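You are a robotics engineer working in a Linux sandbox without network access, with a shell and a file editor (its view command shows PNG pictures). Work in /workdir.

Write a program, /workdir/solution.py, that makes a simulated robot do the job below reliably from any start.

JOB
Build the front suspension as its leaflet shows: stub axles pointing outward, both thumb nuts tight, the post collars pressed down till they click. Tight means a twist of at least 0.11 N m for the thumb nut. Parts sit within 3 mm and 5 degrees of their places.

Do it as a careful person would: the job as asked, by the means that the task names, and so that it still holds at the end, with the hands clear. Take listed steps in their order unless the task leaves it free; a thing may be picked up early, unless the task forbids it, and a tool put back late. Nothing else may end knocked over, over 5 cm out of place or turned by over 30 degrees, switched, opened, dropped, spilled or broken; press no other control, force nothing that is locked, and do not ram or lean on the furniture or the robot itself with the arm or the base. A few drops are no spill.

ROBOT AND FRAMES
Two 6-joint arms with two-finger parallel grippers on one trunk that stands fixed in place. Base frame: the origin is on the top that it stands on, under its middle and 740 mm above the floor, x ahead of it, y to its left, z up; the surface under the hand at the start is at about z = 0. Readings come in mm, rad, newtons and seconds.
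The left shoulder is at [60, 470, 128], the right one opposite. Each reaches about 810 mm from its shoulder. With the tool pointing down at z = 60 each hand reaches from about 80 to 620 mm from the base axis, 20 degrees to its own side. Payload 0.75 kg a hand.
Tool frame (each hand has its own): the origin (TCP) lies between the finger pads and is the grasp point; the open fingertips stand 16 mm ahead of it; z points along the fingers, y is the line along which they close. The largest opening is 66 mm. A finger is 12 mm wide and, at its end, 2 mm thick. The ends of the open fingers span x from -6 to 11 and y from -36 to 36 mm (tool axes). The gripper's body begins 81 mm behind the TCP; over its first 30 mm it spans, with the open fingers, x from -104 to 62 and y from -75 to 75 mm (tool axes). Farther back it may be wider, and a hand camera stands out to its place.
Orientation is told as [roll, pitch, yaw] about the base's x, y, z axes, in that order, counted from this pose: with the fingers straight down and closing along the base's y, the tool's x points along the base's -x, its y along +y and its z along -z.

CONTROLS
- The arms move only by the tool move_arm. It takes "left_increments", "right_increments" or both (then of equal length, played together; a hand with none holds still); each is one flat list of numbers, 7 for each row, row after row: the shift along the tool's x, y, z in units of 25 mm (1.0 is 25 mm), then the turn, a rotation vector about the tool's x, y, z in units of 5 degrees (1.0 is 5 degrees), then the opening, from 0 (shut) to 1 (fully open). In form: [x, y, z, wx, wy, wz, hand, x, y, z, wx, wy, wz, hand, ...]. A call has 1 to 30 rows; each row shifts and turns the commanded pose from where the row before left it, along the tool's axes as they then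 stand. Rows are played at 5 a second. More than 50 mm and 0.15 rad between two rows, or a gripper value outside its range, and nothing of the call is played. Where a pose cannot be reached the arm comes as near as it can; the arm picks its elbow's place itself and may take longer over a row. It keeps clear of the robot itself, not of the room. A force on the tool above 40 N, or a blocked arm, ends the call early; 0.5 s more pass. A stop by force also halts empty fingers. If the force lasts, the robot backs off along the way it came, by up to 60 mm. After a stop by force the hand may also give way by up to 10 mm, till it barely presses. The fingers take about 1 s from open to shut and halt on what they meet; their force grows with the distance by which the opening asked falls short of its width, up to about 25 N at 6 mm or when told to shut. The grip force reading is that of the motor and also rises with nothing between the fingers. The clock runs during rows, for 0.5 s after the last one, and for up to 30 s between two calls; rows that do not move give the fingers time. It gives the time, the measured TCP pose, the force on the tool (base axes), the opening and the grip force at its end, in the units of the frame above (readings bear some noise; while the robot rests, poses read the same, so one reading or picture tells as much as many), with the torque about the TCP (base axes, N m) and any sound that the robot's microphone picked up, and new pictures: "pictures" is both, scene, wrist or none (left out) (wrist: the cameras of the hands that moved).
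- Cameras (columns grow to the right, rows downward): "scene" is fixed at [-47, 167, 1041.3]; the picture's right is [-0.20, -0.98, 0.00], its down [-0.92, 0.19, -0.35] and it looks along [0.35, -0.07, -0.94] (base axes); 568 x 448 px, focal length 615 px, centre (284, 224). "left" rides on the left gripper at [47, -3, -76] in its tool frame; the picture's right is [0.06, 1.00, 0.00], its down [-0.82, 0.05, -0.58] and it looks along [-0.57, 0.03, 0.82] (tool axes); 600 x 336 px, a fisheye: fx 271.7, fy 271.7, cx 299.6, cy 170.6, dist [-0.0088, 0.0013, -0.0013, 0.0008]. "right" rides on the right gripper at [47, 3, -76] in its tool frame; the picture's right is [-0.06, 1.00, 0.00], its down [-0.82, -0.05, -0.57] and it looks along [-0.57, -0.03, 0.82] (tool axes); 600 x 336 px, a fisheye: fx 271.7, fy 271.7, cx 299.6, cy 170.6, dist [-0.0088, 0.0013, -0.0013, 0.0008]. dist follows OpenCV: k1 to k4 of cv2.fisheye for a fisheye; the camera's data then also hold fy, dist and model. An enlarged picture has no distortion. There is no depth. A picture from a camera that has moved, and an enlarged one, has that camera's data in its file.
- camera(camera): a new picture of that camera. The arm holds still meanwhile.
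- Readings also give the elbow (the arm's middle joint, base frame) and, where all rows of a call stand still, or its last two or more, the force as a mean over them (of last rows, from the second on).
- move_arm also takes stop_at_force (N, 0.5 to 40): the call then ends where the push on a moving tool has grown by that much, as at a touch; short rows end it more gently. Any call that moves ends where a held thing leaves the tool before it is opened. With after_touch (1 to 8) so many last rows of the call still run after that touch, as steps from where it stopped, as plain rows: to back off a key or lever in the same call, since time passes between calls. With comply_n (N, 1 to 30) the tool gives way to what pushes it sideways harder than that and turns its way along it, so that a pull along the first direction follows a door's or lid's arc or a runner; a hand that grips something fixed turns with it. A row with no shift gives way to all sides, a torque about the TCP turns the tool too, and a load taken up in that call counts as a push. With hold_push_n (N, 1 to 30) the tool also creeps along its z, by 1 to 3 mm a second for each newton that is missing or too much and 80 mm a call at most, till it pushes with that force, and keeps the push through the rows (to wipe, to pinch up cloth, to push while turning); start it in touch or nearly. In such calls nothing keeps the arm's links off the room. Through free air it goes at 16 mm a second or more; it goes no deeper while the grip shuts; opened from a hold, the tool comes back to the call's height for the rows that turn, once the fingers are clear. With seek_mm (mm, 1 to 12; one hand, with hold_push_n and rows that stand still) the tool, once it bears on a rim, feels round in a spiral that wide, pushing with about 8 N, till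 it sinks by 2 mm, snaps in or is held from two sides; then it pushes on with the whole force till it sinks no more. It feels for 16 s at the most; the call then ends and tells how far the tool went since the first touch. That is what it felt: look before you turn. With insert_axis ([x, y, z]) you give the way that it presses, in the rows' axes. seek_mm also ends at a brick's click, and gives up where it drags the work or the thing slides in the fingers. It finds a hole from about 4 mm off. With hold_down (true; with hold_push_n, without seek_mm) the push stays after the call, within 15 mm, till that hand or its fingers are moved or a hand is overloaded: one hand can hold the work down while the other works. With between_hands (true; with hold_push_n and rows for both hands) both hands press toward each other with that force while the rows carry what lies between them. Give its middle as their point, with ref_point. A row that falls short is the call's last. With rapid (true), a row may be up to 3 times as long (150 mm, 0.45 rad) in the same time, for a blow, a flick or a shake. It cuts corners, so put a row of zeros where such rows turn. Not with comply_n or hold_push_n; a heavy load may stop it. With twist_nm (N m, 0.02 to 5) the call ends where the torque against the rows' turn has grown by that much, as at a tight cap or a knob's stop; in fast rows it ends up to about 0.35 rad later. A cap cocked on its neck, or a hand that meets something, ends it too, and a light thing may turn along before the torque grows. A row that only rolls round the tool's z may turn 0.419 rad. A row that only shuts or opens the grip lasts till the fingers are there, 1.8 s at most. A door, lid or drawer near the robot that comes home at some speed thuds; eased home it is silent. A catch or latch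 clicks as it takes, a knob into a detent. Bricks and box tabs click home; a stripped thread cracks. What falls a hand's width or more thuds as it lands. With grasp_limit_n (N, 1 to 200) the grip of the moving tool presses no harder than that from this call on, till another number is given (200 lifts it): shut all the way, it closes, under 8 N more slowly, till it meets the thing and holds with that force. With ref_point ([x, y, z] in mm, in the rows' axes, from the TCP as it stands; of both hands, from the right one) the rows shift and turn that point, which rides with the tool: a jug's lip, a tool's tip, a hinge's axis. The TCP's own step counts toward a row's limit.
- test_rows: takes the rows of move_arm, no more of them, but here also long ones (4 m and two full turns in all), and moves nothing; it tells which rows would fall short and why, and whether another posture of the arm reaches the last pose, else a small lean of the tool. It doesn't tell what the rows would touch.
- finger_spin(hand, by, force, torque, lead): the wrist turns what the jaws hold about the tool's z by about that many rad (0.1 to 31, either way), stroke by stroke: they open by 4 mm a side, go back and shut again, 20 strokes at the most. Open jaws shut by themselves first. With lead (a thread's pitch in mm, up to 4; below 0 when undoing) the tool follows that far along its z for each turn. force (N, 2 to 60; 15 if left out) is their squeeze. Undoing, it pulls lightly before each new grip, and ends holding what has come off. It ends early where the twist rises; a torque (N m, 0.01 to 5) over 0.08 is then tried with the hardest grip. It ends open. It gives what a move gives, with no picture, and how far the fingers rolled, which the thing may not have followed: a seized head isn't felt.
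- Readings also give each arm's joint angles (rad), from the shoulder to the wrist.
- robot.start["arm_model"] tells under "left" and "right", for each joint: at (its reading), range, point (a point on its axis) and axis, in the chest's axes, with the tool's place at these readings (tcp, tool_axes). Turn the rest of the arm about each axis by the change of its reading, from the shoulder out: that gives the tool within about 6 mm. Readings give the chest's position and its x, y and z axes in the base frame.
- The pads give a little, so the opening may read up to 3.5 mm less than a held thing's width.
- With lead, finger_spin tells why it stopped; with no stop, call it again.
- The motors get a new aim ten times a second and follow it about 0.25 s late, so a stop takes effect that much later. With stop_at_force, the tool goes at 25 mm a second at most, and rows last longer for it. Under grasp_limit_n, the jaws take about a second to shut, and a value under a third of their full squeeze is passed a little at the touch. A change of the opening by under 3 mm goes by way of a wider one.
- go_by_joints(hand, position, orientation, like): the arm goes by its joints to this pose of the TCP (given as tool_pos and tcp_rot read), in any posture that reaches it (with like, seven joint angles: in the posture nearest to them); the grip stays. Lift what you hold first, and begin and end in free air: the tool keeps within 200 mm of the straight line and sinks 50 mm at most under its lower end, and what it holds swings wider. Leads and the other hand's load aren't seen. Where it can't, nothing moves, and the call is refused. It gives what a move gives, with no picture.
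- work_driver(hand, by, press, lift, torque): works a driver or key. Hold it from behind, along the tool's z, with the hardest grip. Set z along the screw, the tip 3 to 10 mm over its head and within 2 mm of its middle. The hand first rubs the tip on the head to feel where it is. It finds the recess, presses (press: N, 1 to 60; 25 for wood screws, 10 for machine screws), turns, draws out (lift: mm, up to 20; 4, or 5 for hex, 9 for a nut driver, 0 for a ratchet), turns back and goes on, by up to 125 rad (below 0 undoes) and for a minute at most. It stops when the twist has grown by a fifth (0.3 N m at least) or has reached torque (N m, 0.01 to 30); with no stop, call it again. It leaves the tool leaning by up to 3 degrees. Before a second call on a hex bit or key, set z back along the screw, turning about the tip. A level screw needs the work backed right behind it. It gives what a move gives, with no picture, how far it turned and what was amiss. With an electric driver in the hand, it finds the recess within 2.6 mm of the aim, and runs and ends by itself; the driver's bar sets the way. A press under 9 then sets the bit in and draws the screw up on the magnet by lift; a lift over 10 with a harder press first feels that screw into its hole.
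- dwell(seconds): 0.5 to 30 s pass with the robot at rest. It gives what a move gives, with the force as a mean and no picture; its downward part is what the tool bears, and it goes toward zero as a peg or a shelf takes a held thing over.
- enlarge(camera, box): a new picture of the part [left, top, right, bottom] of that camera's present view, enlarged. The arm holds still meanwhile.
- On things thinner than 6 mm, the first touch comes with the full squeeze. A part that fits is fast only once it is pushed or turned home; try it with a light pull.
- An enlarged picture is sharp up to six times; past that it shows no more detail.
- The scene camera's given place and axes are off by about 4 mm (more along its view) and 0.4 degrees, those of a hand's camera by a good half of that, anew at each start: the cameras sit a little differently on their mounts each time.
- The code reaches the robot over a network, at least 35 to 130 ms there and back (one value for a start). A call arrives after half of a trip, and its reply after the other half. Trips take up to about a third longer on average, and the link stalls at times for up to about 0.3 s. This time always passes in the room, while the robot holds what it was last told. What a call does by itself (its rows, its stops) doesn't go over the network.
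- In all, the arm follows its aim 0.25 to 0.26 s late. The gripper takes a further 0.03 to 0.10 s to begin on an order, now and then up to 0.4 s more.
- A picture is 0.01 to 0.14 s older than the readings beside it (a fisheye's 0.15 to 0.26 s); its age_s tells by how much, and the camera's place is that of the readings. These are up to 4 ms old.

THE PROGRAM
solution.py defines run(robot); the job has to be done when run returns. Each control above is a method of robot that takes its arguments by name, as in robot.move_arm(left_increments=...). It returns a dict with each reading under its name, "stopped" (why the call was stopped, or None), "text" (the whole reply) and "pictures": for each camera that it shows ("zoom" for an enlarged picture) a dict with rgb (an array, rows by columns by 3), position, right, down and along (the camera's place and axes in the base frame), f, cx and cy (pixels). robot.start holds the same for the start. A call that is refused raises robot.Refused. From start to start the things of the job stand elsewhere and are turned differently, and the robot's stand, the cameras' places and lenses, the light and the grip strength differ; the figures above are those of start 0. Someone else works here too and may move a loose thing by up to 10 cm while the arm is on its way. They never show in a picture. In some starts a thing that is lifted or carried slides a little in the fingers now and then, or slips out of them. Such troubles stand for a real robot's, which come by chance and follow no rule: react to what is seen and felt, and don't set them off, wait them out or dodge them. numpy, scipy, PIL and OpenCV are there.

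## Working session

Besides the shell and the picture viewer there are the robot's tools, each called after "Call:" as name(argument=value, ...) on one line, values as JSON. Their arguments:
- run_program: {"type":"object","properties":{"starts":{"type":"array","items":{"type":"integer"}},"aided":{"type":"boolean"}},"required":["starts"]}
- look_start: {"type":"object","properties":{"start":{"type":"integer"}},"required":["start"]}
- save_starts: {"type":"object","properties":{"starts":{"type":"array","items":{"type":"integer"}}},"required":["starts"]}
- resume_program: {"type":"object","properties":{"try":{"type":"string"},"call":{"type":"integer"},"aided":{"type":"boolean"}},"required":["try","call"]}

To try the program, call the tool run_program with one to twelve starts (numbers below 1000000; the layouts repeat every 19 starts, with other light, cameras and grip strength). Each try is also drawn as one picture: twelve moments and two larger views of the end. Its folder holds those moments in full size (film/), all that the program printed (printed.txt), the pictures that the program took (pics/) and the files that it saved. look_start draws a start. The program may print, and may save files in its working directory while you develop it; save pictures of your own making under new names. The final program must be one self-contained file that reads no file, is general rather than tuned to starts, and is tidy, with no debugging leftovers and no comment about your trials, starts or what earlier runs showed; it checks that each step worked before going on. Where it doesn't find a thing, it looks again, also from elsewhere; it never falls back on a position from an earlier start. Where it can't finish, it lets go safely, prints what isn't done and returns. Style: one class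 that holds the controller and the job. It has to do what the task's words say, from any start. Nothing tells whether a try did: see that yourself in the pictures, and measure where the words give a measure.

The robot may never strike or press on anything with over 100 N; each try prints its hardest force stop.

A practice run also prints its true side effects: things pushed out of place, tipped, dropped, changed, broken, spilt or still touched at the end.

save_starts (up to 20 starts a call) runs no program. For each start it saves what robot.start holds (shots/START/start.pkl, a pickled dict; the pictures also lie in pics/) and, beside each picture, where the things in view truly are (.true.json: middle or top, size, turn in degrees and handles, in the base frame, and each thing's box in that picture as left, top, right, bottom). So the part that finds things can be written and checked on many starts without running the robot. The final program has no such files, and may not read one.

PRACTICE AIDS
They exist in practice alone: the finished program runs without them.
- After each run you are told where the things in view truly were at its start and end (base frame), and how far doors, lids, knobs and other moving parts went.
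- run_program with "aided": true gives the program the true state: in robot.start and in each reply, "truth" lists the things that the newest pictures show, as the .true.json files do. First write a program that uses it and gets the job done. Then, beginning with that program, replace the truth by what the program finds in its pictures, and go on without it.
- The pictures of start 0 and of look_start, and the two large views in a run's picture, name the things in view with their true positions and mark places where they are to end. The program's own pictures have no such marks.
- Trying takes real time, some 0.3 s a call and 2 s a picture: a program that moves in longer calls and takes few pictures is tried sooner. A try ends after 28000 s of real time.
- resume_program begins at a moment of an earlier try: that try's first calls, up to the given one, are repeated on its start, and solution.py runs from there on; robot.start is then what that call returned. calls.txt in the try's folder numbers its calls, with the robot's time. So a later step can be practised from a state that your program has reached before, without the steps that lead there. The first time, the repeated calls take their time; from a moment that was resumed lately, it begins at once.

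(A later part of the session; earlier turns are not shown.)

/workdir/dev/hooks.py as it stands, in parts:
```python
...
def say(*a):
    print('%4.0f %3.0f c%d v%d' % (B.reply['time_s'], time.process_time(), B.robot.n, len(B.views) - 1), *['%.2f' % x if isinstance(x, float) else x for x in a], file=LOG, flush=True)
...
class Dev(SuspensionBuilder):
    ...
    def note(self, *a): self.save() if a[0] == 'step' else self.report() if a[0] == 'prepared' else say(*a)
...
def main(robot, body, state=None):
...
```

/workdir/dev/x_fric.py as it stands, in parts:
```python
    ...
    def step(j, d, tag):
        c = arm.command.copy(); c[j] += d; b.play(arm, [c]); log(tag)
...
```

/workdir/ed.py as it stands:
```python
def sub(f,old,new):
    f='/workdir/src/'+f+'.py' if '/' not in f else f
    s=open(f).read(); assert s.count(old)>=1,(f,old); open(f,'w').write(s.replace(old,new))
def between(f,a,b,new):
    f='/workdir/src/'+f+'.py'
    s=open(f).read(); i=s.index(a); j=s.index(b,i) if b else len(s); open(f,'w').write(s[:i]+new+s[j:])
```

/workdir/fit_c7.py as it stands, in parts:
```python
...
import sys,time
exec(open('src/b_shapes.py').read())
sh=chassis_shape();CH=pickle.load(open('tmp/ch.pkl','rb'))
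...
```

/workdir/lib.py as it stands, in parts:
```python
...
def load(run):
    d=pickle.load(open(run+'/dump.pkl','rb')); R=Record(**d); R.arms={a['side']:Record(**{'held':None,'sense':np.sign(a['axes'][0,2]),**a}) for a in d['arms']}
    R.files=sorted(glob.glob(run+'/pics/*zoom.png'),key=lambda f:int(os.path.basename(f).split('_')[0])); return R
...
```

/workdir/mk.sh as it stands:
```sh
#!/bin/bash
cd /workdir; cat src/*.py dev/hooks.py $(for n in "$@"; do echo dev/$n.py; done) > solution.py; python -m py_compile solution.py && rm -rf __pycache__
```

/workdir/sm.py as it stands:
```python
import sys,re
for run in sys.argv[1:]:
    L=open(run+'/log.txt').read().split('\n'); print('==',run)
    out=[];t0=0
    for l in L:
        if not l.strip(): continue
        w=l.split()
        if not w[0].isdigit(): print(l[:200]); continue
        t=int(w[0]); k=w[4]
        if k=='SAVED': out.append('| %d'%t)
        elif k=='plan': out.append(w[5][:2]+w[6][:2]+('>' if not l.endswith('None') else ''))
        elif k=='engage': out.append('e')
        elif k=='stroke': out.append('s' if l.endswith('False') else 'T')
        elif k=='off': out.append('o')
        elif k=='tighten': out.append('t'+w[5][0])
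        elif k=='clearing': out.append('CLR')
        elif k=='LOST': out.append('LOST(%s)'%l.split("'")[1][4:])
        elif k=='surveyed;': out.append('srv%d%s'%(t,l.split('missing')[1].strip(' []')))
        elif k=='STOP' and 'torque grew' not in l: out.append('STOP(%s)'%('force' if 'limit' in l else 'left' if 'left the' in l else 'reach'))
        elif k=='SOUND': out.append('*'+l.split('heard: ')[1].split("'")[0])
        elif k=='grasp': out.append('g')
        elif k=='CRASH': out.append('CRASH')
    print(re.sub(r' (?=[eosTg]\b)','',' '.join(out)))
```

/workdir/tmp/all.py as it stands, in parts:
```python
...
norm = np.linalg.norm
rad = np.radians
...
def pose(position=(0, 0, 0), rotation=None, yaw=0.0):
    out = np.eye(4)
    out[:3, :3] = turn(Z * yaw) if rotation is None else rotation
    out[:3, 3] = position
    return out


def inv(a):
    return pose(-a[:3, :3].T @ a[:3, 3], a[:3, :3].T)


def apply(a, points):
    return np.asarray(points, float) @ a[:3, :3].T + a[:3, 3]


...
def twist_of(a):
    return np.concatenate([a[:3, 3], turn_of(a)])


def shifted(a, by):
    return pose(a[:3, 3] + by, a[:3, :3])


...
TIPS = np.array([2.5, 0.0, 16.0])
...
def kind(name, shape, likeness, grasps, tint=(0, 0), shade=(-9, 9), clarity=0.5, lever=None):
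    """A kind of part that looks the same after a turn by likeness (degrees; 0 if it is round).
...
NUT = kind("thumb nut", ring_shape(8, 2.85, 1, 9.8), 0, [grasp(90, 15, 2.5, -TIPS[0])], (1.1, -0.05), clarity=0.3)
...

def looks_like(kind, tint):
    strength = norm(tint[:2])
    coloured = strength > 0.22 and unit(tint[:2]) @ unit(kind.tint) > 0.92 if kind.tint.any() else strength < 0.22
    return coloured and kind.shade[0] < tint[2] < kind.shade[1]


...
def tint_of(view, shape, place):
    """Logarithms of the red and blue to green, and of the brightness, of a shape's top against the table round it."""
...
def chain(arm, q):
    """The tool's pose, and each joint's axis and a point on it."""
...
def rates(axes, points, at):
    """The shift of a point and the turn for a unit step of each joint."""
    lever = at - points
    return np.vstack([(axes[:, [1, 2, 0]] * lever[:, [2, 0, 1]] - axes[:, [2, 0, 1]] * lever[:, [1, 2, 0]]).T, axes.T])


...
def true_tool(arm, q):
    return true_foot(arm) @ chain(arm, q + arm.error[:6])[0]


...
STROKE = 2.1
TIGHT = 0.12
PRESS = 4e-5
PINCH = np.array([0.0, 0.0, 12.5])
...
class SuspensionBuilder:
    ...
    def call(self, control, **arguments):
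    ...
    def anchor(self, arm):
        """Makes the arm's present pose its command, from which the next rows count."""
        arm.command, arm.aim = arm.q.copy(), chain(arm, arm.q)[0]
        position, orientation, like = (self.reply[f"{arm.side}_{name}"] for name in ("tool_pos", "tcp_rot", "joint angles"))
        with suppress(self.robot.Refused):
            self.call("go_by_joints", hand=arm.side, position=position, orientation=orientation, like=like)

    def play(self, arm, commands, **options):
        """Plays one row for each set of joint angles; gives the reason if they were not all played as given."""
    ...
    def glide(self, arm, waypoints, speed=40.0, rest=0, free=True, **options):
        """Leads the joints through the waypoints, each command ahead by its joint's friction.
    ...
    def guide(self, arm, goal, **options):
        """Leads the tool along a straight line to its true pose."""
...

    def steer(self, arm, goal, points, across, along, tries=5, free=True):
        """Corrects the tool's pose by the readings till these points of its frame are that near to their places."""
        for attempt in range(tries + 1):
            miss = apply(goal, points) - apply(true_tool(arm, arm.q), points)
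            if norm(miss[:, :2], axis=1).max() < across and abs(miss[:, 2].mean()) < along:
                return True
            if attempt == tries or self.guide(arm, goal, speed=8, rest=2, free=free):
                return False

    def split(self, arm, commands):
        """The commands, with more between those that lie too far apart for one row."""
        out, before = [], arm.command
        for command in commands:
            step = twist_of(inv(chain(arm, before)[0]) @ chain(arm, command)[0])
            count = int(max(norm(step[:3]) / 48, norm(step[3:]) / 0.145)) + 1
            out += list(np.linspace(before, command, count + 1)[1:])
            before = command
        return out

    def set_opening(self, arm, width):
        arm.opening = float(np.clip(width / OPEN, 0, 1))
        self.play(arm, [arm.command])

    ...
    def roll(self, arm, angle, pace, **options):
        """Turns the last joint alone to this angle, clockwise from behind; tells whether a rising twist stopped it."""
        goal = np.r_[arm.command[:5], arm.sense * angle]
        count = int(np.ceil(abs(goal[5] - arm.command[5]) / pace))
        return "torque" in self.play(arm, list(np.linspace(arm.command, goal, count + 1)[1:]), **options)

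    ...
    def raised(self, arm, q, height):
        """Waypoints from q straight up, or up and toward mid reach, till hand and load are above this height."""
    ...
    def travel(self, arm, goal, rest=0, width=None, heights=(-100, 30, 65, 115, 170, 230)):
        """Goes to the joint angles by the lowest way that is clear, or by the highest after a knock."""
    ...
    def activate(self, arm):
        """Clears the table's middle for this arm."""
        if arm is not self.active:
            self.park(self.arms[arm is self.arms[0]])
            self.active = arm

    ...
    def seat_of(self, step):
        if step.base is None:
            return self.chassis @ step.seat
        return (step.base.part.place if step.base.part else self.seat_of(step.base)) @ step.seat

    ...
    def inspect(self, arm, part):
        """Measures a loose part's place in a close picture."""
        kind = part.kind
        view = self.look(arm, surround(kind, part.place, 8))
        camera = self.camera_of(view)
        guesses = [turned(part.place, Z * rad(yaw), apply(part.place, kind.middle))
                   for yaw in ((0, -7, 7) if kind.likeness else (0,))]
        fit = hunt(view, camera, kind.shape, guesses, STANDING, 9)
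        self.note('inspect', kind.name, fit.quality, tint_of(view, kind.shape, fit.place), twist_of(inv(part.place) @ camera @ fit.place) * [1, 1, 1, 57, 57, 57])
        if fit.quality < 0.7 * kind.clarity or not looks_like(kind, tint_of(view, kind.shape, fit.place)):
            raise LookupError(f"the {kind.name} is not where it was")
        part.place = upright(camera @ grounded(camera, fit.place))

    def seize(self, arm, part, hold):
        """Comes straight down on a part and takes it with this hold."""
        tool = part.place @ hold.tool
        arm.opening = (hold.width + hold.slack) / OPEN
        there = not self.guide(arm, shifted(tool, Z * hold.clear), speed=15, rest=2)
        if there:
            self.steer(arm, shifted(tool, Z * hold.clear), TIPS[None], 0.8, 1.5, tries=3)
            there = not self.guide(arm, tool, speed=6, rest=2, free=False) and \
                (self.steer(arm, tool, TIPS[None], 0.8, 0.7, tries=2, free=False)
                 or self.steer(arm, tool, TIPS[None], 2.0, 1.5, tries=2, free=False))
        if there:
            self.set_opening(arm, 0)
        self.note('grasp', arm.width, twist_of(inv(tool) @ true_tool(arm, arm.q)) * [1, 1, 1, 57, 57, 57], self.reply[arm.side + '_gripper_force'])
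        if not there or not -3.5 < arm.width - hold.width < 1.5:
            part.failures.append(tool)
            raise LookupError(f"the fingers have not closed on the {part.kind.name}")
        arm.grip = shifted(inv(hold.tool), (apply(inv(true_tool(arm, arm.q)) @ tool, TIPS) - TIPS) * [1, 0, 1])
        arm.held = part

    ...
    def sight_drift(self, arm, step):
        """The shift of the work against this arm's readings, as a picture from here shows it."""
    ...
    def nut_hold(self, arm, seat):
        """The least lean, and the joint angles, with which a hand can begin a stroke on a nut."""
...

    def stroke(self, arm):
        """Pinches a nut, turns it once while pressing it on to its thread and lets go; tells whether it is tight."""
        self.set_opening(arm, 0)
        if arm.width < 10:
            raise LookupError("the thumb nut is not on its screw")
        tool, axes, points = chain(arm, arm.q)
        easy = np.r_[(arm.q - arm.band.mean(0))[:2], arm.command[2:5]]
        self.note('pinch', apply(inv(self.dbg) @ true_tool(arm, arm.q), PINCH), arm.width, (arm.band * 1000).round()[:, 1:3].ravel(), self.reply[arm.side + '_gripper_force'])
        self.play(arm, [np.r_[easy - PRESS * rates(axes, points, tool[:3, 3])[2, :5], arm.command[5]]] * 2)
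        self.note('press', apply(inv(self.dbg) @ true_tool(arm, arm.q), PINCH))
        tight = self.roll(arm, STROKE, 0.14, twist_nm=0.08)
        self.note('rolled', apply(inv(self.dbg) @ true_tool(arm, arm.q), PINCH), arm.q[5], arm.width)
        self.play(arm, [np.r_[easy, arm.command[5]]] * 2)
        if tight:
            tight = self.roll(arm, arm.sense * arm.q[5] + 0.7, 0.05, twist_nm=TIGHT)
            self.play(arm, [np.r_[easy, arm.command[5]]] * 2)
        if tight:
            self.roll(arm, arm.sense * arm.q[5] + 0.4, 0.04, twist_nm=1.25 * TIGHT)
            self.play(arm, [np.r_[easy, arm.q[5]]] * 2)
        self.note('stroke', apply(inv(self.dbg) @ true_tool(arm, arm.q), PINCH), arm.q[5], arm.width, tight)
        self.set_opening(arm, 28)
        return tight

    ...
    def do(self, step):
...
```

```bash
cd /workdir; for r in runs/029_*; do echo $r $(grep -m1 " grasp " $r/log.txt | awk '{print $NF}') $(python sm.py $r | tail -1 | grep -o " t[lr][a-zA-Z() ]*" | tr '\n' '|'); done; grep -n "tighten" -A70 runs/029_start73/log.txt | sed -n '35,110p' | cut -c1-170
```

```text
runs/029_start59 26.20
runs/029_start60 33.50 tlsssssssssTT | trsssssssssTT |
runs/029_start62 33.30 tlsssssssssTT | trsssssssssToooo trTT |
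runs/029_start63 33.00 tlsssssssssTT | trsssssssssTT |
runs/029_start65 22.70 trsssssssssTsoTo trsoosTossssooo STOP(left)s trTssTT | trsssssssssTsTT |
runs/029_start66 32.60 tlsssssssssToT | trsssssssssTT |
runs/029_start67 33.00 tlsssssssssTT | trsssssssssT STOP(left)sooo troTT |
runs/029_start70 32.80
runs/029_start72 27.50 tlsssssssssssTss tlTsTsssssTssssT tlssTT | trsssssssssToooo trooToooooT |
runs/029_start73 23.40 tlsssssssssTsTss tlssssssssssssTT | tlsssssssssTsTT |
runs/029_start74 31.30 tlssssssssssTT | trsssssssssTT |
runs/029_start75 30.50 trsssssssssTT | tlsssssssssToT |
207- 982  79 c576 v94 press [-0.74 -0.87  7.39]
208- 991  79 c578 v94 rolled [1.26 0.29 6.42] -2.08 14.70
209- 992  79 c579 v94 stroke [1.36 0.42 6.43] -2.08 14.70 False
210-1000  79 c584 v94 pinch [-0.36 -0.61  8.79] 14.70 [11. -2. 45. 11.] 23.50
211-1001  79 c585 v94 press [-0.42 -0.71  8.69]
212-1004  79 c586 v94 STOP move_arm stopped in row 5 (left hand): the torque grew by the amount asked; the commanded pose is now the measured one []
213-1005  79 c587 v94 rolled [-0.94 -0.48  8.5 ] 1.53 14.70
214-1008  79 c589 v94 STOP move_arm stopped in row 4 (left hand): the torque grew by the amount asked; the commanded pose is now the measured one []
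215-1014  79 c593 v94 stroke [-3.25  0.67  8.7 ] 0.99 14.40 True
216-1018  79 c596 v94 pinch [-0.26 -0.04  9.39] 15.00 [11. -2. 45. 11.] 22.90
217-1019  79 c597 v94 press [-0.36 -0.14  9.29]
218-1020  79 c598 v94 STOP move_arm stopped in row 3 (left hand): the torque grew by the amount asked; the commanded pose is now the measured one []
219-1021  79 c599 v94 rolled [-0.77 -0.34  8.38] 1.83 14.70
220-1029  79 c602 v94 stroke [-5.75  0.08  8.77] 1.14 13.10 False
221-1035  79 c607 v94 pinch [-0.1   0.29  9.61] 15.00 [11. -2. 45. 11.] 23.20
222-1036  79 c608 v94 press [-0.1   0.29  9.51]
223-1038  79 c609 v94 STOP move_arm stopped in row 3 (left hand): the torque grew by the amount asked; the commanded pose is now the measured one []
224-1039  79 c610 v94 rolled [0.51 0.79 8.52] 1.85 14.70
225-1041  79 c612 v94 STOP move_arm stopped in row 3 (left hand): the torque grew by the amount asked; the commanded pose is now the measured one []
226-1048  79 c616 v94 stroke [0.38 0.47 8.91] 1.37 14.70 True
227-1051  79 c619 v94 pinch [0.05 0.27 9.4 ] 15.00 [11. -2. 45. 11.] 23.10
228-1052  79 c620 v94 press [-0.05  0.17  9.3 ]
229-1053  79 c621 v94 STOP move_arm stopped in row 3 (left hand): the torque grew by the amount asked; the commanded pose is now the measured one []
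230-1054  79 c622 v94 rolled [0.43 0.57 9.11] 1.77 14.70
231-1062  79 c625 v94 stroke [1.04 0.43 9.4 ] 1.08 15.00 False
232-1068  79 c630 v94 pinch [0.28 0.58 8.61] 15.00 [11. -2. 45. 11.] 22.80
233-1069  79 c631 v94 press [0.26 0.59 8.62]
234-1070  79 c632 v94 STOP move_arm stopped in row 3 (left hand): the torque grew by the amount asked; the commanded pose is now the measured one []
235-1071  79 c633 v94 rolled [0.38 0.78 8.51] 2.05 15.00
236-1078  79 c636 v94 stroke [ 1.75  0.74 10.22] 1.35 14.70 False
237-1083  80 c641 v95 check thumb nut 0.36 143.68 [ 0.32  0.2   1.31  0.69 -0.12 -0.23] [0.35 0.36] 0.35
238-1086  80 c644 v96 chassis 0.77 613.94 [ 0.04  0.15  0.7   0.09 -0.    0.1 ]
239:1086  80 c644 v96 tighten left 0.00
240-1092  80 c648 v96 pinch [0.19 0.88 9.03] 15.00 [10.  1. 44. 17.] 23.20
241-1093  80 c649 v96 press [0.09 0.88 9.02]
242-1095  80 c650 v96 STOP move_arm stopped in row 4 (left hand): the torque grew by the amount asked; the commanded pose is now the measured one []
243-1096  80 c651 v96 rolled [1.6  1.38 7.84] 1.73 14.70
244-1104  80 c654 v96 stroke [1.85 0.11 8.92] 1.04 15.00 False
245-1110  80 c659 v96 pinch [-0.06  0.08  9.52] 15.00 [10.  1. 44. 17.] 23.20
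246-1111  80 c660 v96 press [-0.16  0.08  9.52]
247-1112  80 c661 v96 STOP move_arm stopped in row 3 (left hand): the torque grew by the amount asked; the commanded pose is now the measured one []
248-1113  80 c662 v96 rolled [-0.06  0.52  9.34] 2.03 15.00
249-1119  80 c665 v96 stroke [-0.97 -0.05 10.44] 1.34 14.70 False
250-1124  80 c669 v96 pinch [-0.04  0.11  8.12] 15.00 [10.  1. 44. 17.] 22.90
251-1125  80 c670 v96 press [-0.16  0.09  8.11]
252-1127  80 c671 v96 STOP move_arm stopped in row 5 (left hand): the torque grew by the amount asked; the commanded pose is now the measured one []
253-1128  80 c672 v96 rolled [1.68 1.53 7.57] 1.73 14.70
254-1135  80 c675 v96 stroke [-0.36  0.1   7.92] 1.04 15.00 False
255-1144  80 c682 v96 pinch [-0.53 -0.39  9.42] 14.70 [10.  1. 44. 17.] 22.90
256-1146  80 c683 v96 press [-0.63 -0.45  9.3 ]
257-1148  80 c684 v96 STOP move_arm stopped in row 5 (left hand): the torque grew by the amount asked; the commanded pose is now the measured one []
258-1148  80 c685 v96 rolled [0.55 0.7  8.04] 1.63 14.70
259-1156  80 c688 v96 stroke [0.03 0.18 9.03] 0.94 15.00 False
260-1164  80 c694 v96 pinch [-0.47 -0.32  9.21] 14.70 [10.  1. 44. 17.] 23.40
261-1165  80 c695 v96 press [-0.47 -0.32  9.21]
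262-1166  80 c696 v96 STOP move_arm stopped in row 2 (left hand): the torque grew by the amount asked; the commanded pose is now the measured one []
263-1166  80 c697 v96 rolled [-0.26 -0.12  8.41] 2.06 15.00
264-1174  80 c700 v96 stroke [-2.96 -0.67  8.58] 1.37 14.40 False
265-1178  80 c704 v96 pinch [-0.42 -0.14  9.8 ] 14.70 [10.  1. 44. 17.] 22.70
266-1179  80 c705 v96 press [-0.51 -0.14  9.8 ]
267-1180  81 c706 v96 STOP move_arm stopped in row 2 (left hand): the torque grew by the amount asked; the commanded pose is now the measured one []
268-1181  81 c707 v96 rolled [-0.21  0.29  9.62] 2.08 14.70
269-1187  81 c710 v96 stroke [-3.11 -0.82 10.46] 1.39 14.40 False
270-1193  81 c715 v96 pinch [-0.54 -0.71  9.41] 14.70 [10.  1. 44. 17.] 22.50
271-1194  81 c716 v96 press [-0.63 -0.71  9.31]
272-1195  81 c717 v96 STOP move_arm stopped in row 3 (left hand): the torque grew by the amount asked; the commanded pose is now the measured one []
273-1196  81 c718 v96 rolled [-0.42 -0.29  9.02] 2.06 14.70
274-1204  81 c721 v96 stroke [-2.51 -0.29  8.89] 1.37 14.70 False
275-1213  81 c728 v96 pinch [-0.43 -0.43  8.91] 14.70 [10.  1. 44. 17.] 23.30
276-1214  81 c729 v96 press [-0.43 -0.42  8.81]
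277-1215  81 c730 v96 STOP move_arm stopped in row 3 (left hand): the torque grew by the amount asked; the commanded pose is now the measured one []
278-1216  81 c731 v96 rolled [0.07 0.51 8.74] 2.04 14.70
279-1223  81 c734 v96 stroke [2.74 0.97 9.37] 1.35 15.00 False
280-1227  81 c738 v96 pinch [-0.53 -0.2   9.31] 14.70 [10.  1. 44. 17.] 23.20
281-1228  81 c739 v96 press [-0.53 -0.3   9.21]
282-1229  81 c740 v96 STOP move_arm stopped in row 2 (left hand): the torque grew by the amount asked; the commanded pose is now the measured one []
```

```bash
cd /workdir; cat dev/x_nut3.py; python - <<'E'
import json
d=json.load(open('shots/0/pics/000_scene.true.json'))
print(d.keys())
for t in d['things']:
    if 'nut' in t['name'] or 'chassis' in t['name']: print(t)
E
ls runs/029_start73/st runs/029_start65/st; grep -n "SAVED\|tighten\|plan thumb" runs/029_start73/log.txt | sed -n '10,20p'; cat runs/029_start73/printed.txt | tail -5; for r in runs/0[2]*; do echo -n "$r:$(grep -m1 " grasp " $r/log.txt 2>/dev/null| awk '{print $NF}') "; done
```

```text
def body(b):
    b.parts = [p for p in b.parts if p.kind is NUT]; steps = [s for s in b.steps if s.kind is NUT]
    for p in b.parts: p.clear = True
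    b.plan_clearing = lambda part: None
    b.prepare()
    for s in steps: b.do(s)
    b.withdraw()
def tighten(self, step):
    arm = min(self.arms, key=lambda arm: self.nut_hold(arm, self.seat_of(step))[0] + 0.2 * (arm is not self.active))
    q = self.nut_hold(arm, self.seat_of(step))[1]
    self.activate(arm)
    self.travel(arm, (self.raised(arm, q, step.seat[2, 3] + 24) or [q])[-1], rest=3, width=28)
    drift = self.sight_drift(arm, step)
    seat = self.dbg = drift @ self.seat_of(step)
    self.note('tighten', arm.side, self.nut_hold(arm, seat)[0], q[2])
    tool = true_tool(arm, self.nut_hold(arm, seat)[1])
    self.guide(arm, shifted(tool, Z * 14), speed=8, rest=2)
    self.guide(arm, tool, speed=5, rest=2, free=False)
    for _ in range(4):
        if self.steer(arm, tool, PINCH[None], 1.0, 1.5, tries=2, free=False) or self.steer(arm, tool, PINCH[None], 2.0, 2.0, tries=5, free=False):
            self.stroke(arm); self.roll(arm, -STROKE, 0.4)
            self.note('back', apply(inv(seat) @ true_tool(arm, arm.q), PINCH))
        else: self.note('off', apply(inv(seat) @ true_tool(arm, arm.q), PINCH))
    self.glide(arm, self.raised(arm, arm.q, seat[2, 3] + step.entry + 8), speed=12, rest=3)
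    self.sight_fitted(arm, step.part, seat, drift, (0, 2, 4, 6))
Dev.tighten = tighten
def run(robot): main(robot, body)
dict_keys(['time_s', 'things'])
{'name': 'thumb nut', 'centre': [311.0, 254.0, 6.0], 'size': [15.0, 15.0, 11.0], 'yaw': 179.0, 'tilt': 0, 'foot_top_z': [0.0, 11.0], 'box': [191, 251, 200, 261]}
{'name': 'thumb nut', 'centre': [213.0, -5.0, 6.0], 'size': [15.0, 15.0, 11.0], 'yaw': -18.0, 'tilt': 0, 'foot_top_z': [0.0, 11.0], 'box': [347, 275, 357, 285]}
runs/029_start65/st:
1063.pkl
108.pkl
1091.pkl
1129.pkl
1158.pkl
179.pkl
206.pkl
237.pkl
289.pkl
317.pkl
349.pkl
381.pkl
416.pkl
446.pkl
490.pkl
530.pkl
913.pkl

runs/029_start73/st:
1050.pkl
1081.pkl
1112.pkl
127.pkl
160.pkl
189.pkl
219.pkl
270.pkl
300.pkl
338.pkl
373.pkl
404.pkl
435.pkl
466.pkl
78.pkl
805.pkl
997.pkl
136: 682  69 c404 v78 SAVED
148: 729  73 c435 v83 SAVED
160: 776  75 c466 v88 SAVED
161: 776  75 c466 v88 plan thumb nut [ 98.88 -75.04   0.  ] left 0.00 0.00 None
173: 832  78 c503 v94 tighten left 0.00
239:1086  80 c644 v96 tighten left 0.00
313:1324  82 c805 v97 SAVED
314:1324  86 c805 v97 plan thumb nut [66.14 31.94  0.  ] right 2.76 25.00 [128.87  26.43]
320:1364  87 c827 v100 plan thumb nut [130.46  19.96   0.  ] left 0.00 0.00 None
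337:1440  90 c878 v108 tighten left 0.00
398:1653  91 c997 v109 SAVED
The front suspension is built.
wall 2987 cpu 107
runs/020_start35: runs/021_start35:33.00 runs/022_start38:33.30 runs/022_start39:32.80 runs/022_start42:26.80 runs/022_start45:21.00 runs/022_start46:22.20 runs/022_start49:28.40 runs/022_start50:32.70 runs/022_start52:32.90 runs/022_start55:26.90 runs/022_start56:33.00 runs/023_start38: runs/023_start46: runs/023_start55: runs/024_start55: runs/025_start39: runs/026_start58:30.10 runs/026_start64:32.70 runs/027_start64: runs/028_start36: runs/028_start46: runs/028_start49: runs/028_start50: runs/028_start52: runs/028_start55: runs/028_start58: runs/028_start64: runs/029_start59:26.20 runs/029_start60:33.50 runs/029_start62:33.30 runs/029_start63:33.00 runs/029_start65:22.70 runs/029_start66:32.60 runs/029_start67:33.00 runs/029_start70:32.80 runs/029_start72:27.50 runs/029_start73:23.40 runs/029_start74:31.30 runs/029_start75:30.50 
```

```bash
cd /workdir; cat > dev/x_torq.py <<'E'
def nut_truth(b, arm, seat):
    r = b.robot.camera(camera=arm.side)
    L = [t for t in r['truth'] if t['name'] == 'thumb nut' and norm(np.array(t['centre'][:2]) - seat[:2, 3]) < 12]
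    return (L[0]['yaw'], L[0]['centre'][2]) if L else None
def one(b, arm, seat, tool, angle, pace, tw, press=False, start=None):
    b.steer(arm, tool, PINCH[None], 1.0, 1.5, tries=4)
    b.set_opening(arm, 0)
    t, axes, points = chain(arm, arm.q)
    easy = np.r_[(arm.q - arm.band.mean(0))[:2], arm.command[2:5]]
    b.play(arm, [np.r_[easy - press * PRESS * rates(axes, points, t[:3, 3])[2, :5], arm.command[5]]] * 2)
    q0, t0 = arm.q[5], b.reply[arm.side + '_torque'][2]
    goal = np.r_[arm.command[:5], arm.command[5] + arm.sense * angle]
    count = int(np.ceil(angle / pace)); rows = []
    for arm.command in np.linspace(arm.command, goal, count + 1)[1:][:30]:
        aim = chain(arm, arm.command)[0]; step = twist_of(inv(arm.aim) @ aim)
        rows += [*step[:3] / 25, *step[3:] / rad(5), arm.opening]; arm.aim = aim
    r = b.call('move_arm', **{arm.side + '_increments': [round(float(v), 7) for v in rows]}, **({'twist_nm': tw} if tw else {}))
    t1, lag, w, g = r[arm.side + '_torque'][2], arm.command[5] - arm.q[5], arm.width, r[arm.side + '_gripper_force']
    if r['stopped']: b.anchor(arm)
    b.play(arm, [np.r_[easy, arm.q[5]]] * 2)
    at = apply(inv(seat) @ true_tool(arm, arm.q), PINCH); dq = arm.q[5] - q0
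    b.set_opening(arm, 28)
    say('WR', 'pace', pace, 'tw', '%.3f' % (tw or 0), 'stop', bool(r['stopped']), 'rolled %.2f T %.3f->%.3f lag %.4f' % (dq, t0, t1, lag), 'w', w, g, at, 'nut', nut_truth(b, arm, seat))
    b.roll(arm, -STROKE, 0.4)
    return bool(r['stopped'])
def tighten(self, step):
    b = self
    arm = min(self.arms, key=lambda arm: self.nut_hold(arm, self.seat_of(step))[0] + 0.2 * (arm is not self.active))
    q = self.nut_hold(arm, self.seat_of(step))[1]
    self.activate(arm)
    self.travel(arm, (self.raised(arm, q, step.seat[2, 3] + 24) or [q])[-1], rest=3, width=28)
    drift = self.sight_drift(arm, step)
    seat = self.dbg = drift @ self.seat_of(step)
    tool = true_tool(arm, self.nut_hold(arm, seat)[1])
    self.guide(arm, shifted(tool, Z * 14), speed=8, rest=2)
    self.guide(arm, tool, speed=5, rest=2, free=False)
    for _ in range(8): one(b, arm, seat, tool, 4.19, 0.14, 0.06, True)
    for _ in range(12):
        if one(b, arm, seat, tool, 1.2, 0.04, 0.03, True): break
    for tw in (0.03, 0.05, 0.07, 0.09, 0.10, 0.11, 0.12, 0.13, 0.15, 0.17): one(b, arm, seat, tool, 0.6, 0.02, tw)
    for pace in (0.02, 0.05, 0.05, 0.1, 0.1, 0.2, 0.2, 0.4, 0.4): one(b, arm, seat, tool, 0.6, pace, None)
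    self.glide(arm, self.raised(arm, arm.q, seat[2, 3] + step.entry + 8), speed=12, rest=3)
Dev.tighten = tighten
def body(b):
    b.do(next(s for s in b.steps if s.kind is NUT))
def run(robot): main(robot, body, '/workdir/runs/029_start73/st/466.pkl')
E
./mk.sh x_torq; grep -n "plan thumb" runs/029_start60/log.txt; sed -n 464,470p runs/029_start73/calls.txt | cut -c1-150
```

```text
143: 736  79 c424 v82 plan thumb nut [219.7   24.87   0.  ] left 0.00 0.00 None
207: 981  83 c561 v89 plan thumb nut [ 198.85 -157.42    0.  ] right 0.00 0.00 None
464 775.1 s move_arm
465 776.2 s dwell
466 776.3 s enlarge
467 780.6 s move_arm
468 786.0 s move_arm
469 787.1 s dwell
470 787.2 s enlarge
```

Call:
resume_program(try="029_start73", call=466, aided=true)

```text
start 73: the program ran to its end; ended at 1290 s after 305 calls; force stops 0; side effects: none; picture: runs/030_start73/film.png
truly, at the start (base frame, mm): riser block middle [206.0, 287.0, 4.0], turned -76.0 degrees; lower wishbone middle [1.0, 191.0, 23.0], turned -138.0 degrees; left steering block middle [230.0, 382.0, 9.0], turned -46.0 degrees; kingpin spring middle [357.0, 27.0, 6.0], turned 178.0 degrees; upper wishbone middle [118.0, 224.0, 4.0], turned 56.0 degrees; riser block middle [197.0, -184.0, 4.0], turned 3.0 degrees; lower wishbone middle [111.0, -167.0, 23.0], turned 139.0 degrees; right steering block middle [422.0, -262.0, 9.0], turned 113.0 degrees; kingpin spring middle [301.0, -81.0, 6.0], turned -81.0 degrees; upper wishbone middle [257.0, -282.0, 4.0], turned -80.0 degrees; cross brace middle [299.0, -157.0, 4.0], turned 109.0 degrees; foam bumper middle [256.0, 193.0, 11.0], turned -95.0 degrees; bumper plate middle [362.0, -135.0, 4.0], turned 104.0 degrees; thumb nut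 middle [67.0, 31.0, 6.0], turned -64.0 degrees; post collar middle [165.0, 95.0, 5.0], turned -70.0 degrees; thumb nut middle [99.0, -76.0, 6.0], turned -41.0 degrees
truly, at the end (base frame, mm): riser block middle [267.0, -14.0, 27.0], turned -90.0 degrees; lower wishbone middle [267.0, -43.0, 53.0], turned -90.0 degrees; left steering block middle [279.0, 100.0, 47.0], turned -90.0 degrees; kingpin spring middle [267.0, 92.0, 59.0], turned 171.0 degrees; upper wishbone middle [267.0, 63.0, 70.0], turned 91.0 degrees; riser block middle [267.0, 34.0, 27.0], turned -90.0 degrees; lower wishbone middle [267.0, 63.0, 53.0], turned 90.0 degrees; right steering block middle [279.0, -80.0, 47.0], turned -91.0 degrees; kingpin spring middle [267.0, -72.0, 59.0], turned -68.0 degrees; upper wishbone middle [267.0, -43.0, 70.0], turned -90.0 degrees; cross brace middle [283.0, 10.0, 78.0], turned 90.0 degrees; foam bumper middle [314.0, 268.0, 11.0], turned -91.0 degrees; bumper plate middle [362.0, -135.0, 4.0], turned 104.0 degrees; post collar middle [165.0, 95.0, 5.0], turned -70.0 degrees; thumb nut middle [283.0, 34.0, 87.0], turned -76.0 degrees; post collar middle [146.0, -12.0, 5.0], turned 35.0 degrees
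wall 2217 cpu 7
```

```bash
cd /workdir; grep " WR \|CRASH" runs/030_start73/log.txt | cut -c16-200
```

```text
5 WR pace 0.14 tw 0.060 stop False rolled -4.18 T 0.010->0.050 lag -0.0082 w 14.70 22.90 [1.14 0.26 6.13] nut (88.0, 92.0)
5 WR pace 0.14 tw 0.060 stop False rolled -4.18 T 0.010->0.050 lag -0.0105 w 14.70 22.80 [0.95 0.2  7.25] nut (-152.0, 91.0)
5 WR pace 0.14 tw 0.060 stop False rolled -4.18 T 0.000->0.030 lag -0.0100 w 14.70 23.20 [0.63 0.41 6.55] nut (-32.0, 91.0)
5 WR pace 0.14 tw 0.060 stop False rolled -4.18 T 0.020->0.060 lag -0.0103 w 14.70 22.90 [0.89 0.43 6.57] nut (88.0, 90.0)
5 WR pace 0.14 tw 0.060 stop False rolled -4.18 T 0.010->0.020 lag -0.0149 w 14.70 22.60 [0.66 0.43 6.86] nut (-152.0, 90.0)
5 WR pace 0.14 tw 0.060 stop False rolled -4.19 T 0.010->0.000 lag -0.0080 w 14.70 23.00 [0.83 0.64 6.36] nut (-32.0, 89.0)
5 WR pace 0.14 tw 0.060 stop False rolled -4.18 T -0.010->0.050 lag -0.0157 w 14.70 22.40 [1.28 0.3  7.26] nut (90.0, 88.0)
5 WR pace 0.14 tw 0.060 stop False rolled -4.18 T 0.000->0.040 lag -0.0092 w 14.70 22.90 [-0.4   0.5   8.04] nut (-150.0, 88.0)
5 WR pace 0.04 tw 0.030 stop False rolled -1.19 T 0.020->0.020 lag -0.0111 w 14.70 23.30 [-0.    0.47  7.33] nut (142.0, 88.0)
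5 WR pace 0.04 tw 0.030 stop False rolled -1.19 T -0.010->0.030 lag -0.0107 w 14.70 22.90 [-1.17  0.56  7.95] nut (77.0, 88.0)
5 WR pace 0.04 tw 0.030 stop False rolled -1.19 T -0.020->0.030 lag -0.0065 w 14.70 23.10 [-0.23  0.42  7.14] nut (16.0, 88.0)
5 WR pace 0.04 tw 0.030 stop True rolled -0.60 T 0.000->-0.010 lag -0.6067 w 14.70 22.60 [-1.8  -0.37  8.73] nut (-9.0, 87.0)
5 WR pace 0.02 tw 0.030 stop True rolled -0.45 T 0.030->-0.090 lag -0.1437 w 14.70 23.10 [-0.31  0.04  8.71] nut (-31.0, 87.0)
5 WR pace 0.02 tw 0.050 stop True rolled -0.32 T 0.010->-0.050 lag -0.2804 w 14.70 22.60 [-0.29  0.07  9.23] nut (-48.0, 87.0)
5 WR pace 0.02 tw 0.070 stop True rolled -0.03 T -0.030->-0.010 lag -0.5734 w 15.00 22.90 [0.01 0.26 9.54] nut (-50.0, 87.0)
5 WR pace 0.02 tw 0.090 stop True rolled -0.42 T 0.000->-0.060 lag -0.1804 w 14.70 22.90 [-2.21 -1.22  8.79] nut (-54.0, 87.0)
5 WR pace 0.02 tw 0.100 stop True rolled -0.10 T 0.000->-0.030 lag -0.4954 w 15.00 22.80 [0.6  1.04 7.77] nut (-58.0, 87.0)
5 WR pace 0.02 tw 0.110 stop False rolled -0.59 T 0.000->0.160 lag -0.0117 w 14.70 22.70 [-0.8  -0.09  8.63] nut (-65.0, 87.0)
5 WR pace 0.02 tw 0.120 stop True rolled -0.17 T 0.010->-0.030 lag -0.4280 w 14.70 22.60 [-1.19 -0.95  9.5 ] nut (-66.0, 87.0)
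5 WR pace 0.02 tw 0.130 stop False rolled -0.60 T 0.000->0.100 lag -0.0082 w 14.40 22.70 [-4.05 -1.52  9.67] nut (-69.0, 87.0)
5 WR pace 0.02 tw 0.150 stop True rolled -0.18 T -0.050->0.000 lag -0.4151 w 14.70 22.90 [-0.57 -0.21  8.02] nut (-70.0, 87.0)
5 WR pace 0.02 tw 0.170 stop False rolled -0.58 T 0.000->0.160 lag -0.0128 w 14.10 22.90 [-4.14 -1.53 10.27] nut (-71.0, 87.0)
5 WR pace 0.02 tw 0.000 stop False rolled -0.59 T -0.020->0.070 lag -0.0073 w 14.40 23.00 [-3.45 -1.08  8.5 ] nut (-73.0, 87.0)
5 WR pace 0.05 tw 0.000 stop False rolled -0.58 T 0.000->0.110 lag -0.0140 w 14.40 23.00 [-3.28 -0.93  7.26] nut (-73.0, 87.0)
5 WR pace 0.05 tw 0.000 stop False rolled -0.59 T 0.020->0.050 lag -0.0025 w 14.70 22.80 [1.5  0.97 7.75] nut (-74.0, 87.0)
5 WR pace 0.10 tw 0.000 stop False rolled -0.59 T -0.010->0.170 lag -0.0143 w 14.40 23.40 [-3.33 -1.12  9.48] nut (-74.0, 87.0)
5 WR pace 0.10 tw 0.000 stop False rolled -0.59 T -0.050->0.080 lag -0.0089 w 15.00 23.20 [2.   1.26 6.7 ] nut (-74.0, 87.0)
5 WR pace 0.20 tw 0.000 stop False rolled -0.59 T 0.030->0.110 lag -0.0104 w 13.80 22.50 [-4.26 -1.57  9.08] nut (-74.0, 87.0)
5 WR pace 0.20 tw 0.000 stop False rolled -0.59 T -0.070->0.100 lag -0.0075 w 15.00 23.10 [1.2  0.88 7.55] nut (-74.0, 87.0)
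5 WR pace 0.40 tw 0.000 stop False rolled -0.58 T 0.050->0.140 lag -0.0153 w 14.40 22.50 [-3.58 -1.19  9.08] nut (-75.0, 87.0)
5 WR pace 0.40 tw 0.000 stop False rolled -0.59 T 0.010->0.050 lag -0.0092 w 14.40 22.80 [-3.22 -0.89  7.49] nut (-76.0, 87.0)
```

```bash
cd /workdir; python - <<'E'
import glob,re,collections,numpy as np
np.set_printoptions(precision=2,suppress=True,linewidth=200)
D=collections.defaultdict(list)
for f in glob.glob('runs/02[2-9]*/log.txt'):
    for l in open(f):
        m=re.search(r' inspect ([a-z ]+) ([\d.]+) \[([^\]]*)\] \[(.*)\]',l)
        if m: D[m[1]].append([float(m[2]),*map(float,m[3].split()),*map(float,m[4].split())])
for k,v in D.items():
    v=np.array(v); g=v[v[:,0]>0.25]
    print(k,len(v),len(g),'q',np.percentile(g[:,0],[0,5,50]),'shade',np.percentile(g[:,3],[0,5,50,95,100]),'strength',np.percentile(np.hypot(g[:,1],g[:,2]),[0,5,95,100]))
E
```

```text
riser block 50 50 q [0.5  0.54 0.63] shade [-0.73 -0.71 -0.4   0.18  0.35] strength [0.81 0.82 1.07 1.13]
lower wishbone 65 59 q [0.41 0.45 0.53] shade [-1.74 -1.67 -1.07 -0.33 -0.1 ] strength [0.01 0.01 0.11 0.15]
left steering block 34 34 q [0.3  0.36 0.47] shade [-0.82 -0.76 -0.6  -0.19  0.01] strength [0.24 0.52 1.2  1.24]
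right steering block 23 22 q [0.43 0.43 0.49] shade [-0.89 -0.8  -0.58 -0.17 -0.13] strength [0.78 0.82 1.22 1.27]
kingpin spring 51 51 q [0.33 0.34 0.43] shade [-0.28 -0.2   0.04  0.27  0.31] strength [0.01 0.01 0.04 0.05]
upper wishbone 57 57 q [0.48 0.49 0.54] shade [-0.29 -0.28  0.07  0.25  0.55] strength [0.02 0.04 0.09 0.1 ]
cross brace 23 23 q [0.53 0.53 0.66] shade [-0.95 -0.91 -0.5   0.31  0.35] strength [0.83 0.85 0.95 0.99]
thumb nut 49 36 q [0.26 0.28 0.33] shade [-1.21 -1.17 -0.92 -0.26 -0.13] strength [1.03 1.17 1.53 1.55]
foam bumper 17 16 q [0.56 0.57 0.62] shade [-0.41 -0.35 -0.23 -0.18 -0.15] strength [0.01 0.02 0.04 0.04]
bumper plate 19 19 q [0.58 0.59 0.63] shade [-0.77 -0.64 -0.48 -0.16 -0.1 ] strength [1.32 1.41 2.21 2.38]
post collar 32 32 q [0.52 0.56 0.69] shade [-0.31 -0.26 -0.17 -0.02  0.11] strength [0.85 1.06 1.29 1.29]
```

View /workdir/runs/029_start70/film.png

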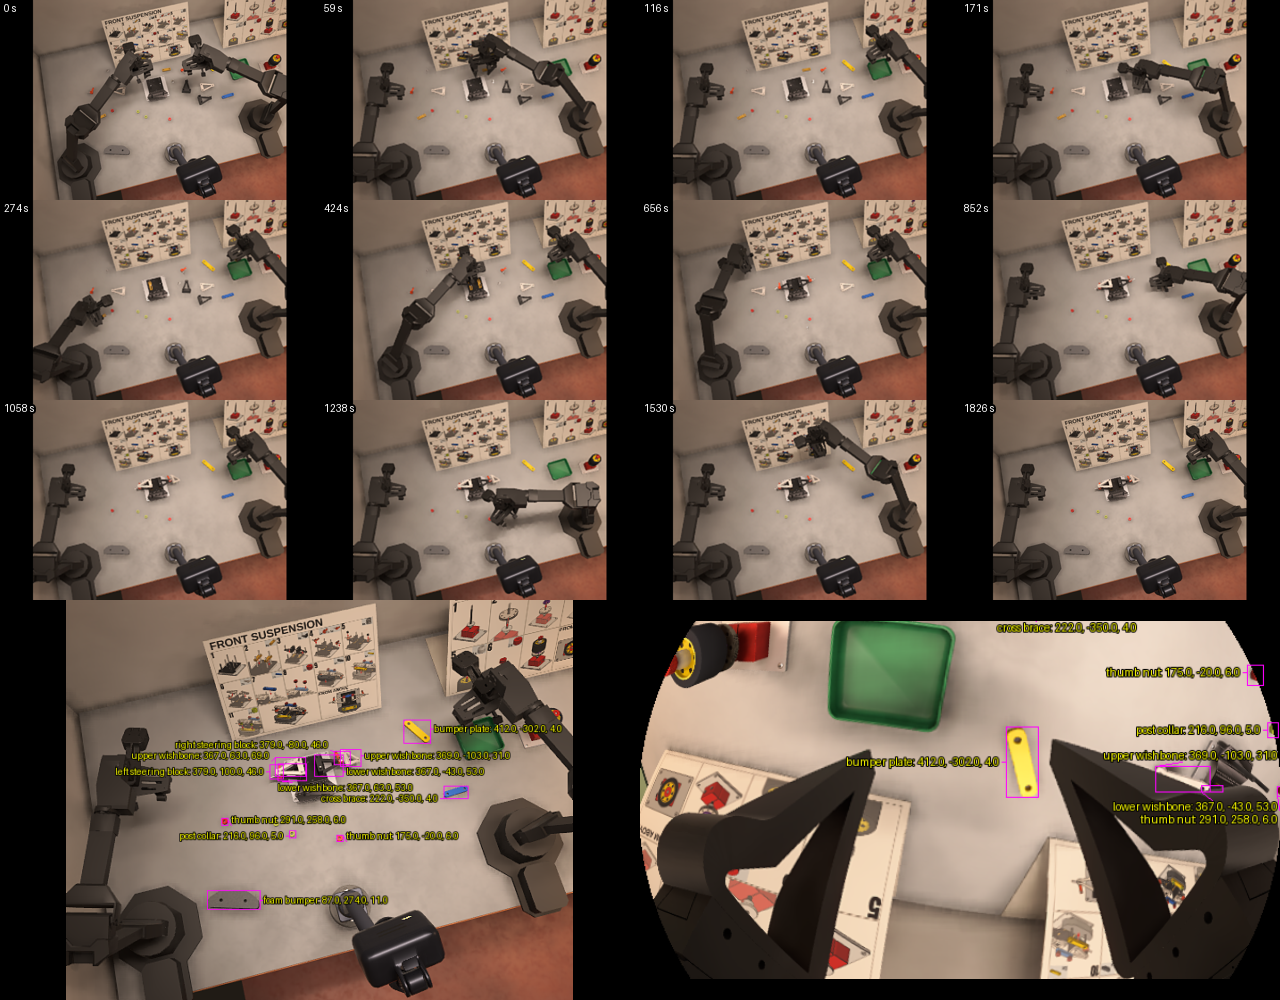

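```bash
cd /workdir; python - <<'E'
from ed import *
sub('b_shapes','''def looks_like(kind, tint):''','''def looks_like(kind, tint, leeway=0.0):''')
sub('b_shapes','''kind.shade[0] < tint[2] < kind.shade[1]''','''kind.shade[0] - leeway < tint[2] < kind.shade[1] + leeway''')
sub('h_job','''not looks_like(kind, tint_of(view, kind.shape, fit.place)):''','''not looks_like(kind, tint_of(view, kind.shape, fit.place), leeway=0.4):''')
between('e_ctl','    def steer(','    def split(','''    def steer(self, arm, goal, points, across, along, tries=5, free=True):
        """Corrects the tool's pose by the readings till these points of its frame are that near to their places.

        What it learns of the joints' friction on the way is kept only in free air.
        """
        band = arm.band.copy()
        for attempt in range(tries + 1):
            miss = apply(goal, points) - apply(true_tool(arm, arm.q), points)
            there = norm(miss[:, :2], axis=1).max() < across and abs(miss[:, 2].mean()) < along
            if there or attempt == tries or self.guide(arm, goal, speed=8, rest=2):
                break
        arm.band = arm.band if free else band
        return there

''')
sub('h_job','''                (self.steer(arm, tool, TIPS[None], 0.8, 0.7, tries=2, free=False)
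                 or self.steer(arm, tool, TIPS[None], 2.0, 1.5, tries=2, free=False))''','''                (self.steer(arm, tool, TIPS[None], 0.8, 0.7, tries=3, free=False)
                 or self.steer(arm, tool, TIPS[None], 2.0, 2.0, tries=4, free=False))''')
between('h_job','    def stroke(','    def tighten(','''    def stroke(self, arm, tool, sweep, pace, torque, press=0.0):
        """Pinches a nut, turns it, lets go and rolls back; tells whether the twist has reached the torque."""
        if not (self.steer(arm, tool, PINCH[None], 1.0, 1.5, tries=2) or self.steer(arm, tool, PINCH[None], 2.0, 2.0)):
            self.note('off', apply(inv(self.dbg) @ true_tool(arm, arm.q), PINCH))
            return False
        self.set_opening(arm, 0)
        if arm.width < 10:
            raise LookupError("the thumb nut is not on its screw")
        tool, axes, points = chain(arm, arm.q)
        easy = np.r_[(arm.q - arm.band.mean(0))[:2], arm.command[2:5]]
        self.note('pinch', apply(inv(self.dbg) @ true_tool(arm, arm.q), PINCH), arm.width, self.reply[arm.side + '_gripper_force'])
        self.play(arm, [np.r_[easy - press * rates(axes, points, tool[:3, 3])[2, :5], arm.command[5]]] * 2)
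        reached = self.roll(arm, sweep - STROKE, pace, twist_nm=torque)
        self.play(arm, [np.r_[easy, arm.q[5]]] * 2)
        self.note('stroke', apply(inv(self.dbg) @ true_tool(arm, arm.q), PINCH), arm.sense * arm.q[5] + STROKE, arm.width, torque, reached)
        self.set_opening(arm, 28)
        self.roll(arm, -STROKE, 0.4)
        return reached

    def screw_down(self, arm, seat):
        """Runs a nut down with long strokes and tightens it with short ones; tells whether they found it tight."""
        tool = true_tool(arm, self.nut_hold(arm, seat)[1])
        self.dbg = seat
        self.guide(arm, shifted(tool, Z * 14), speed=8, rest=2)
        self.guide(arm, tool, speed=5, rest=2, free=False)
        if not any(self.stroke(arm, tool, 2 * STROKE, 0.14, SNUG, PRESS) for _ in range(14)):
            return False
        proofs = 0
        for torque in [FIRM] * 8 + [TIGHT] * 5:
            proofs += self.stroke(arm, tool @ pose(-1.5 * X), 0.5, 0.04, torque)
            if proofs == 3:
                break
        return proofs > 0

''')
sub('e_ctl','TIGHT = 0.12\n','SNUG, TIGHT, FIRM = 0.08, 0.12, 0.14\n')
E
sed -i "s/out.append('s' if l.endswith('False') else 'T')/out.append(('s' if w[-2]=='0.08' else 'w') if l.endswith('False') else {'0.08':'S','0.12':'t'}.get(w[-2],'T'))/; s/\[eosTg\]/[eosSwtTg]/" sm.py
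./mk.sh x_build
```

```text
(no output)
```

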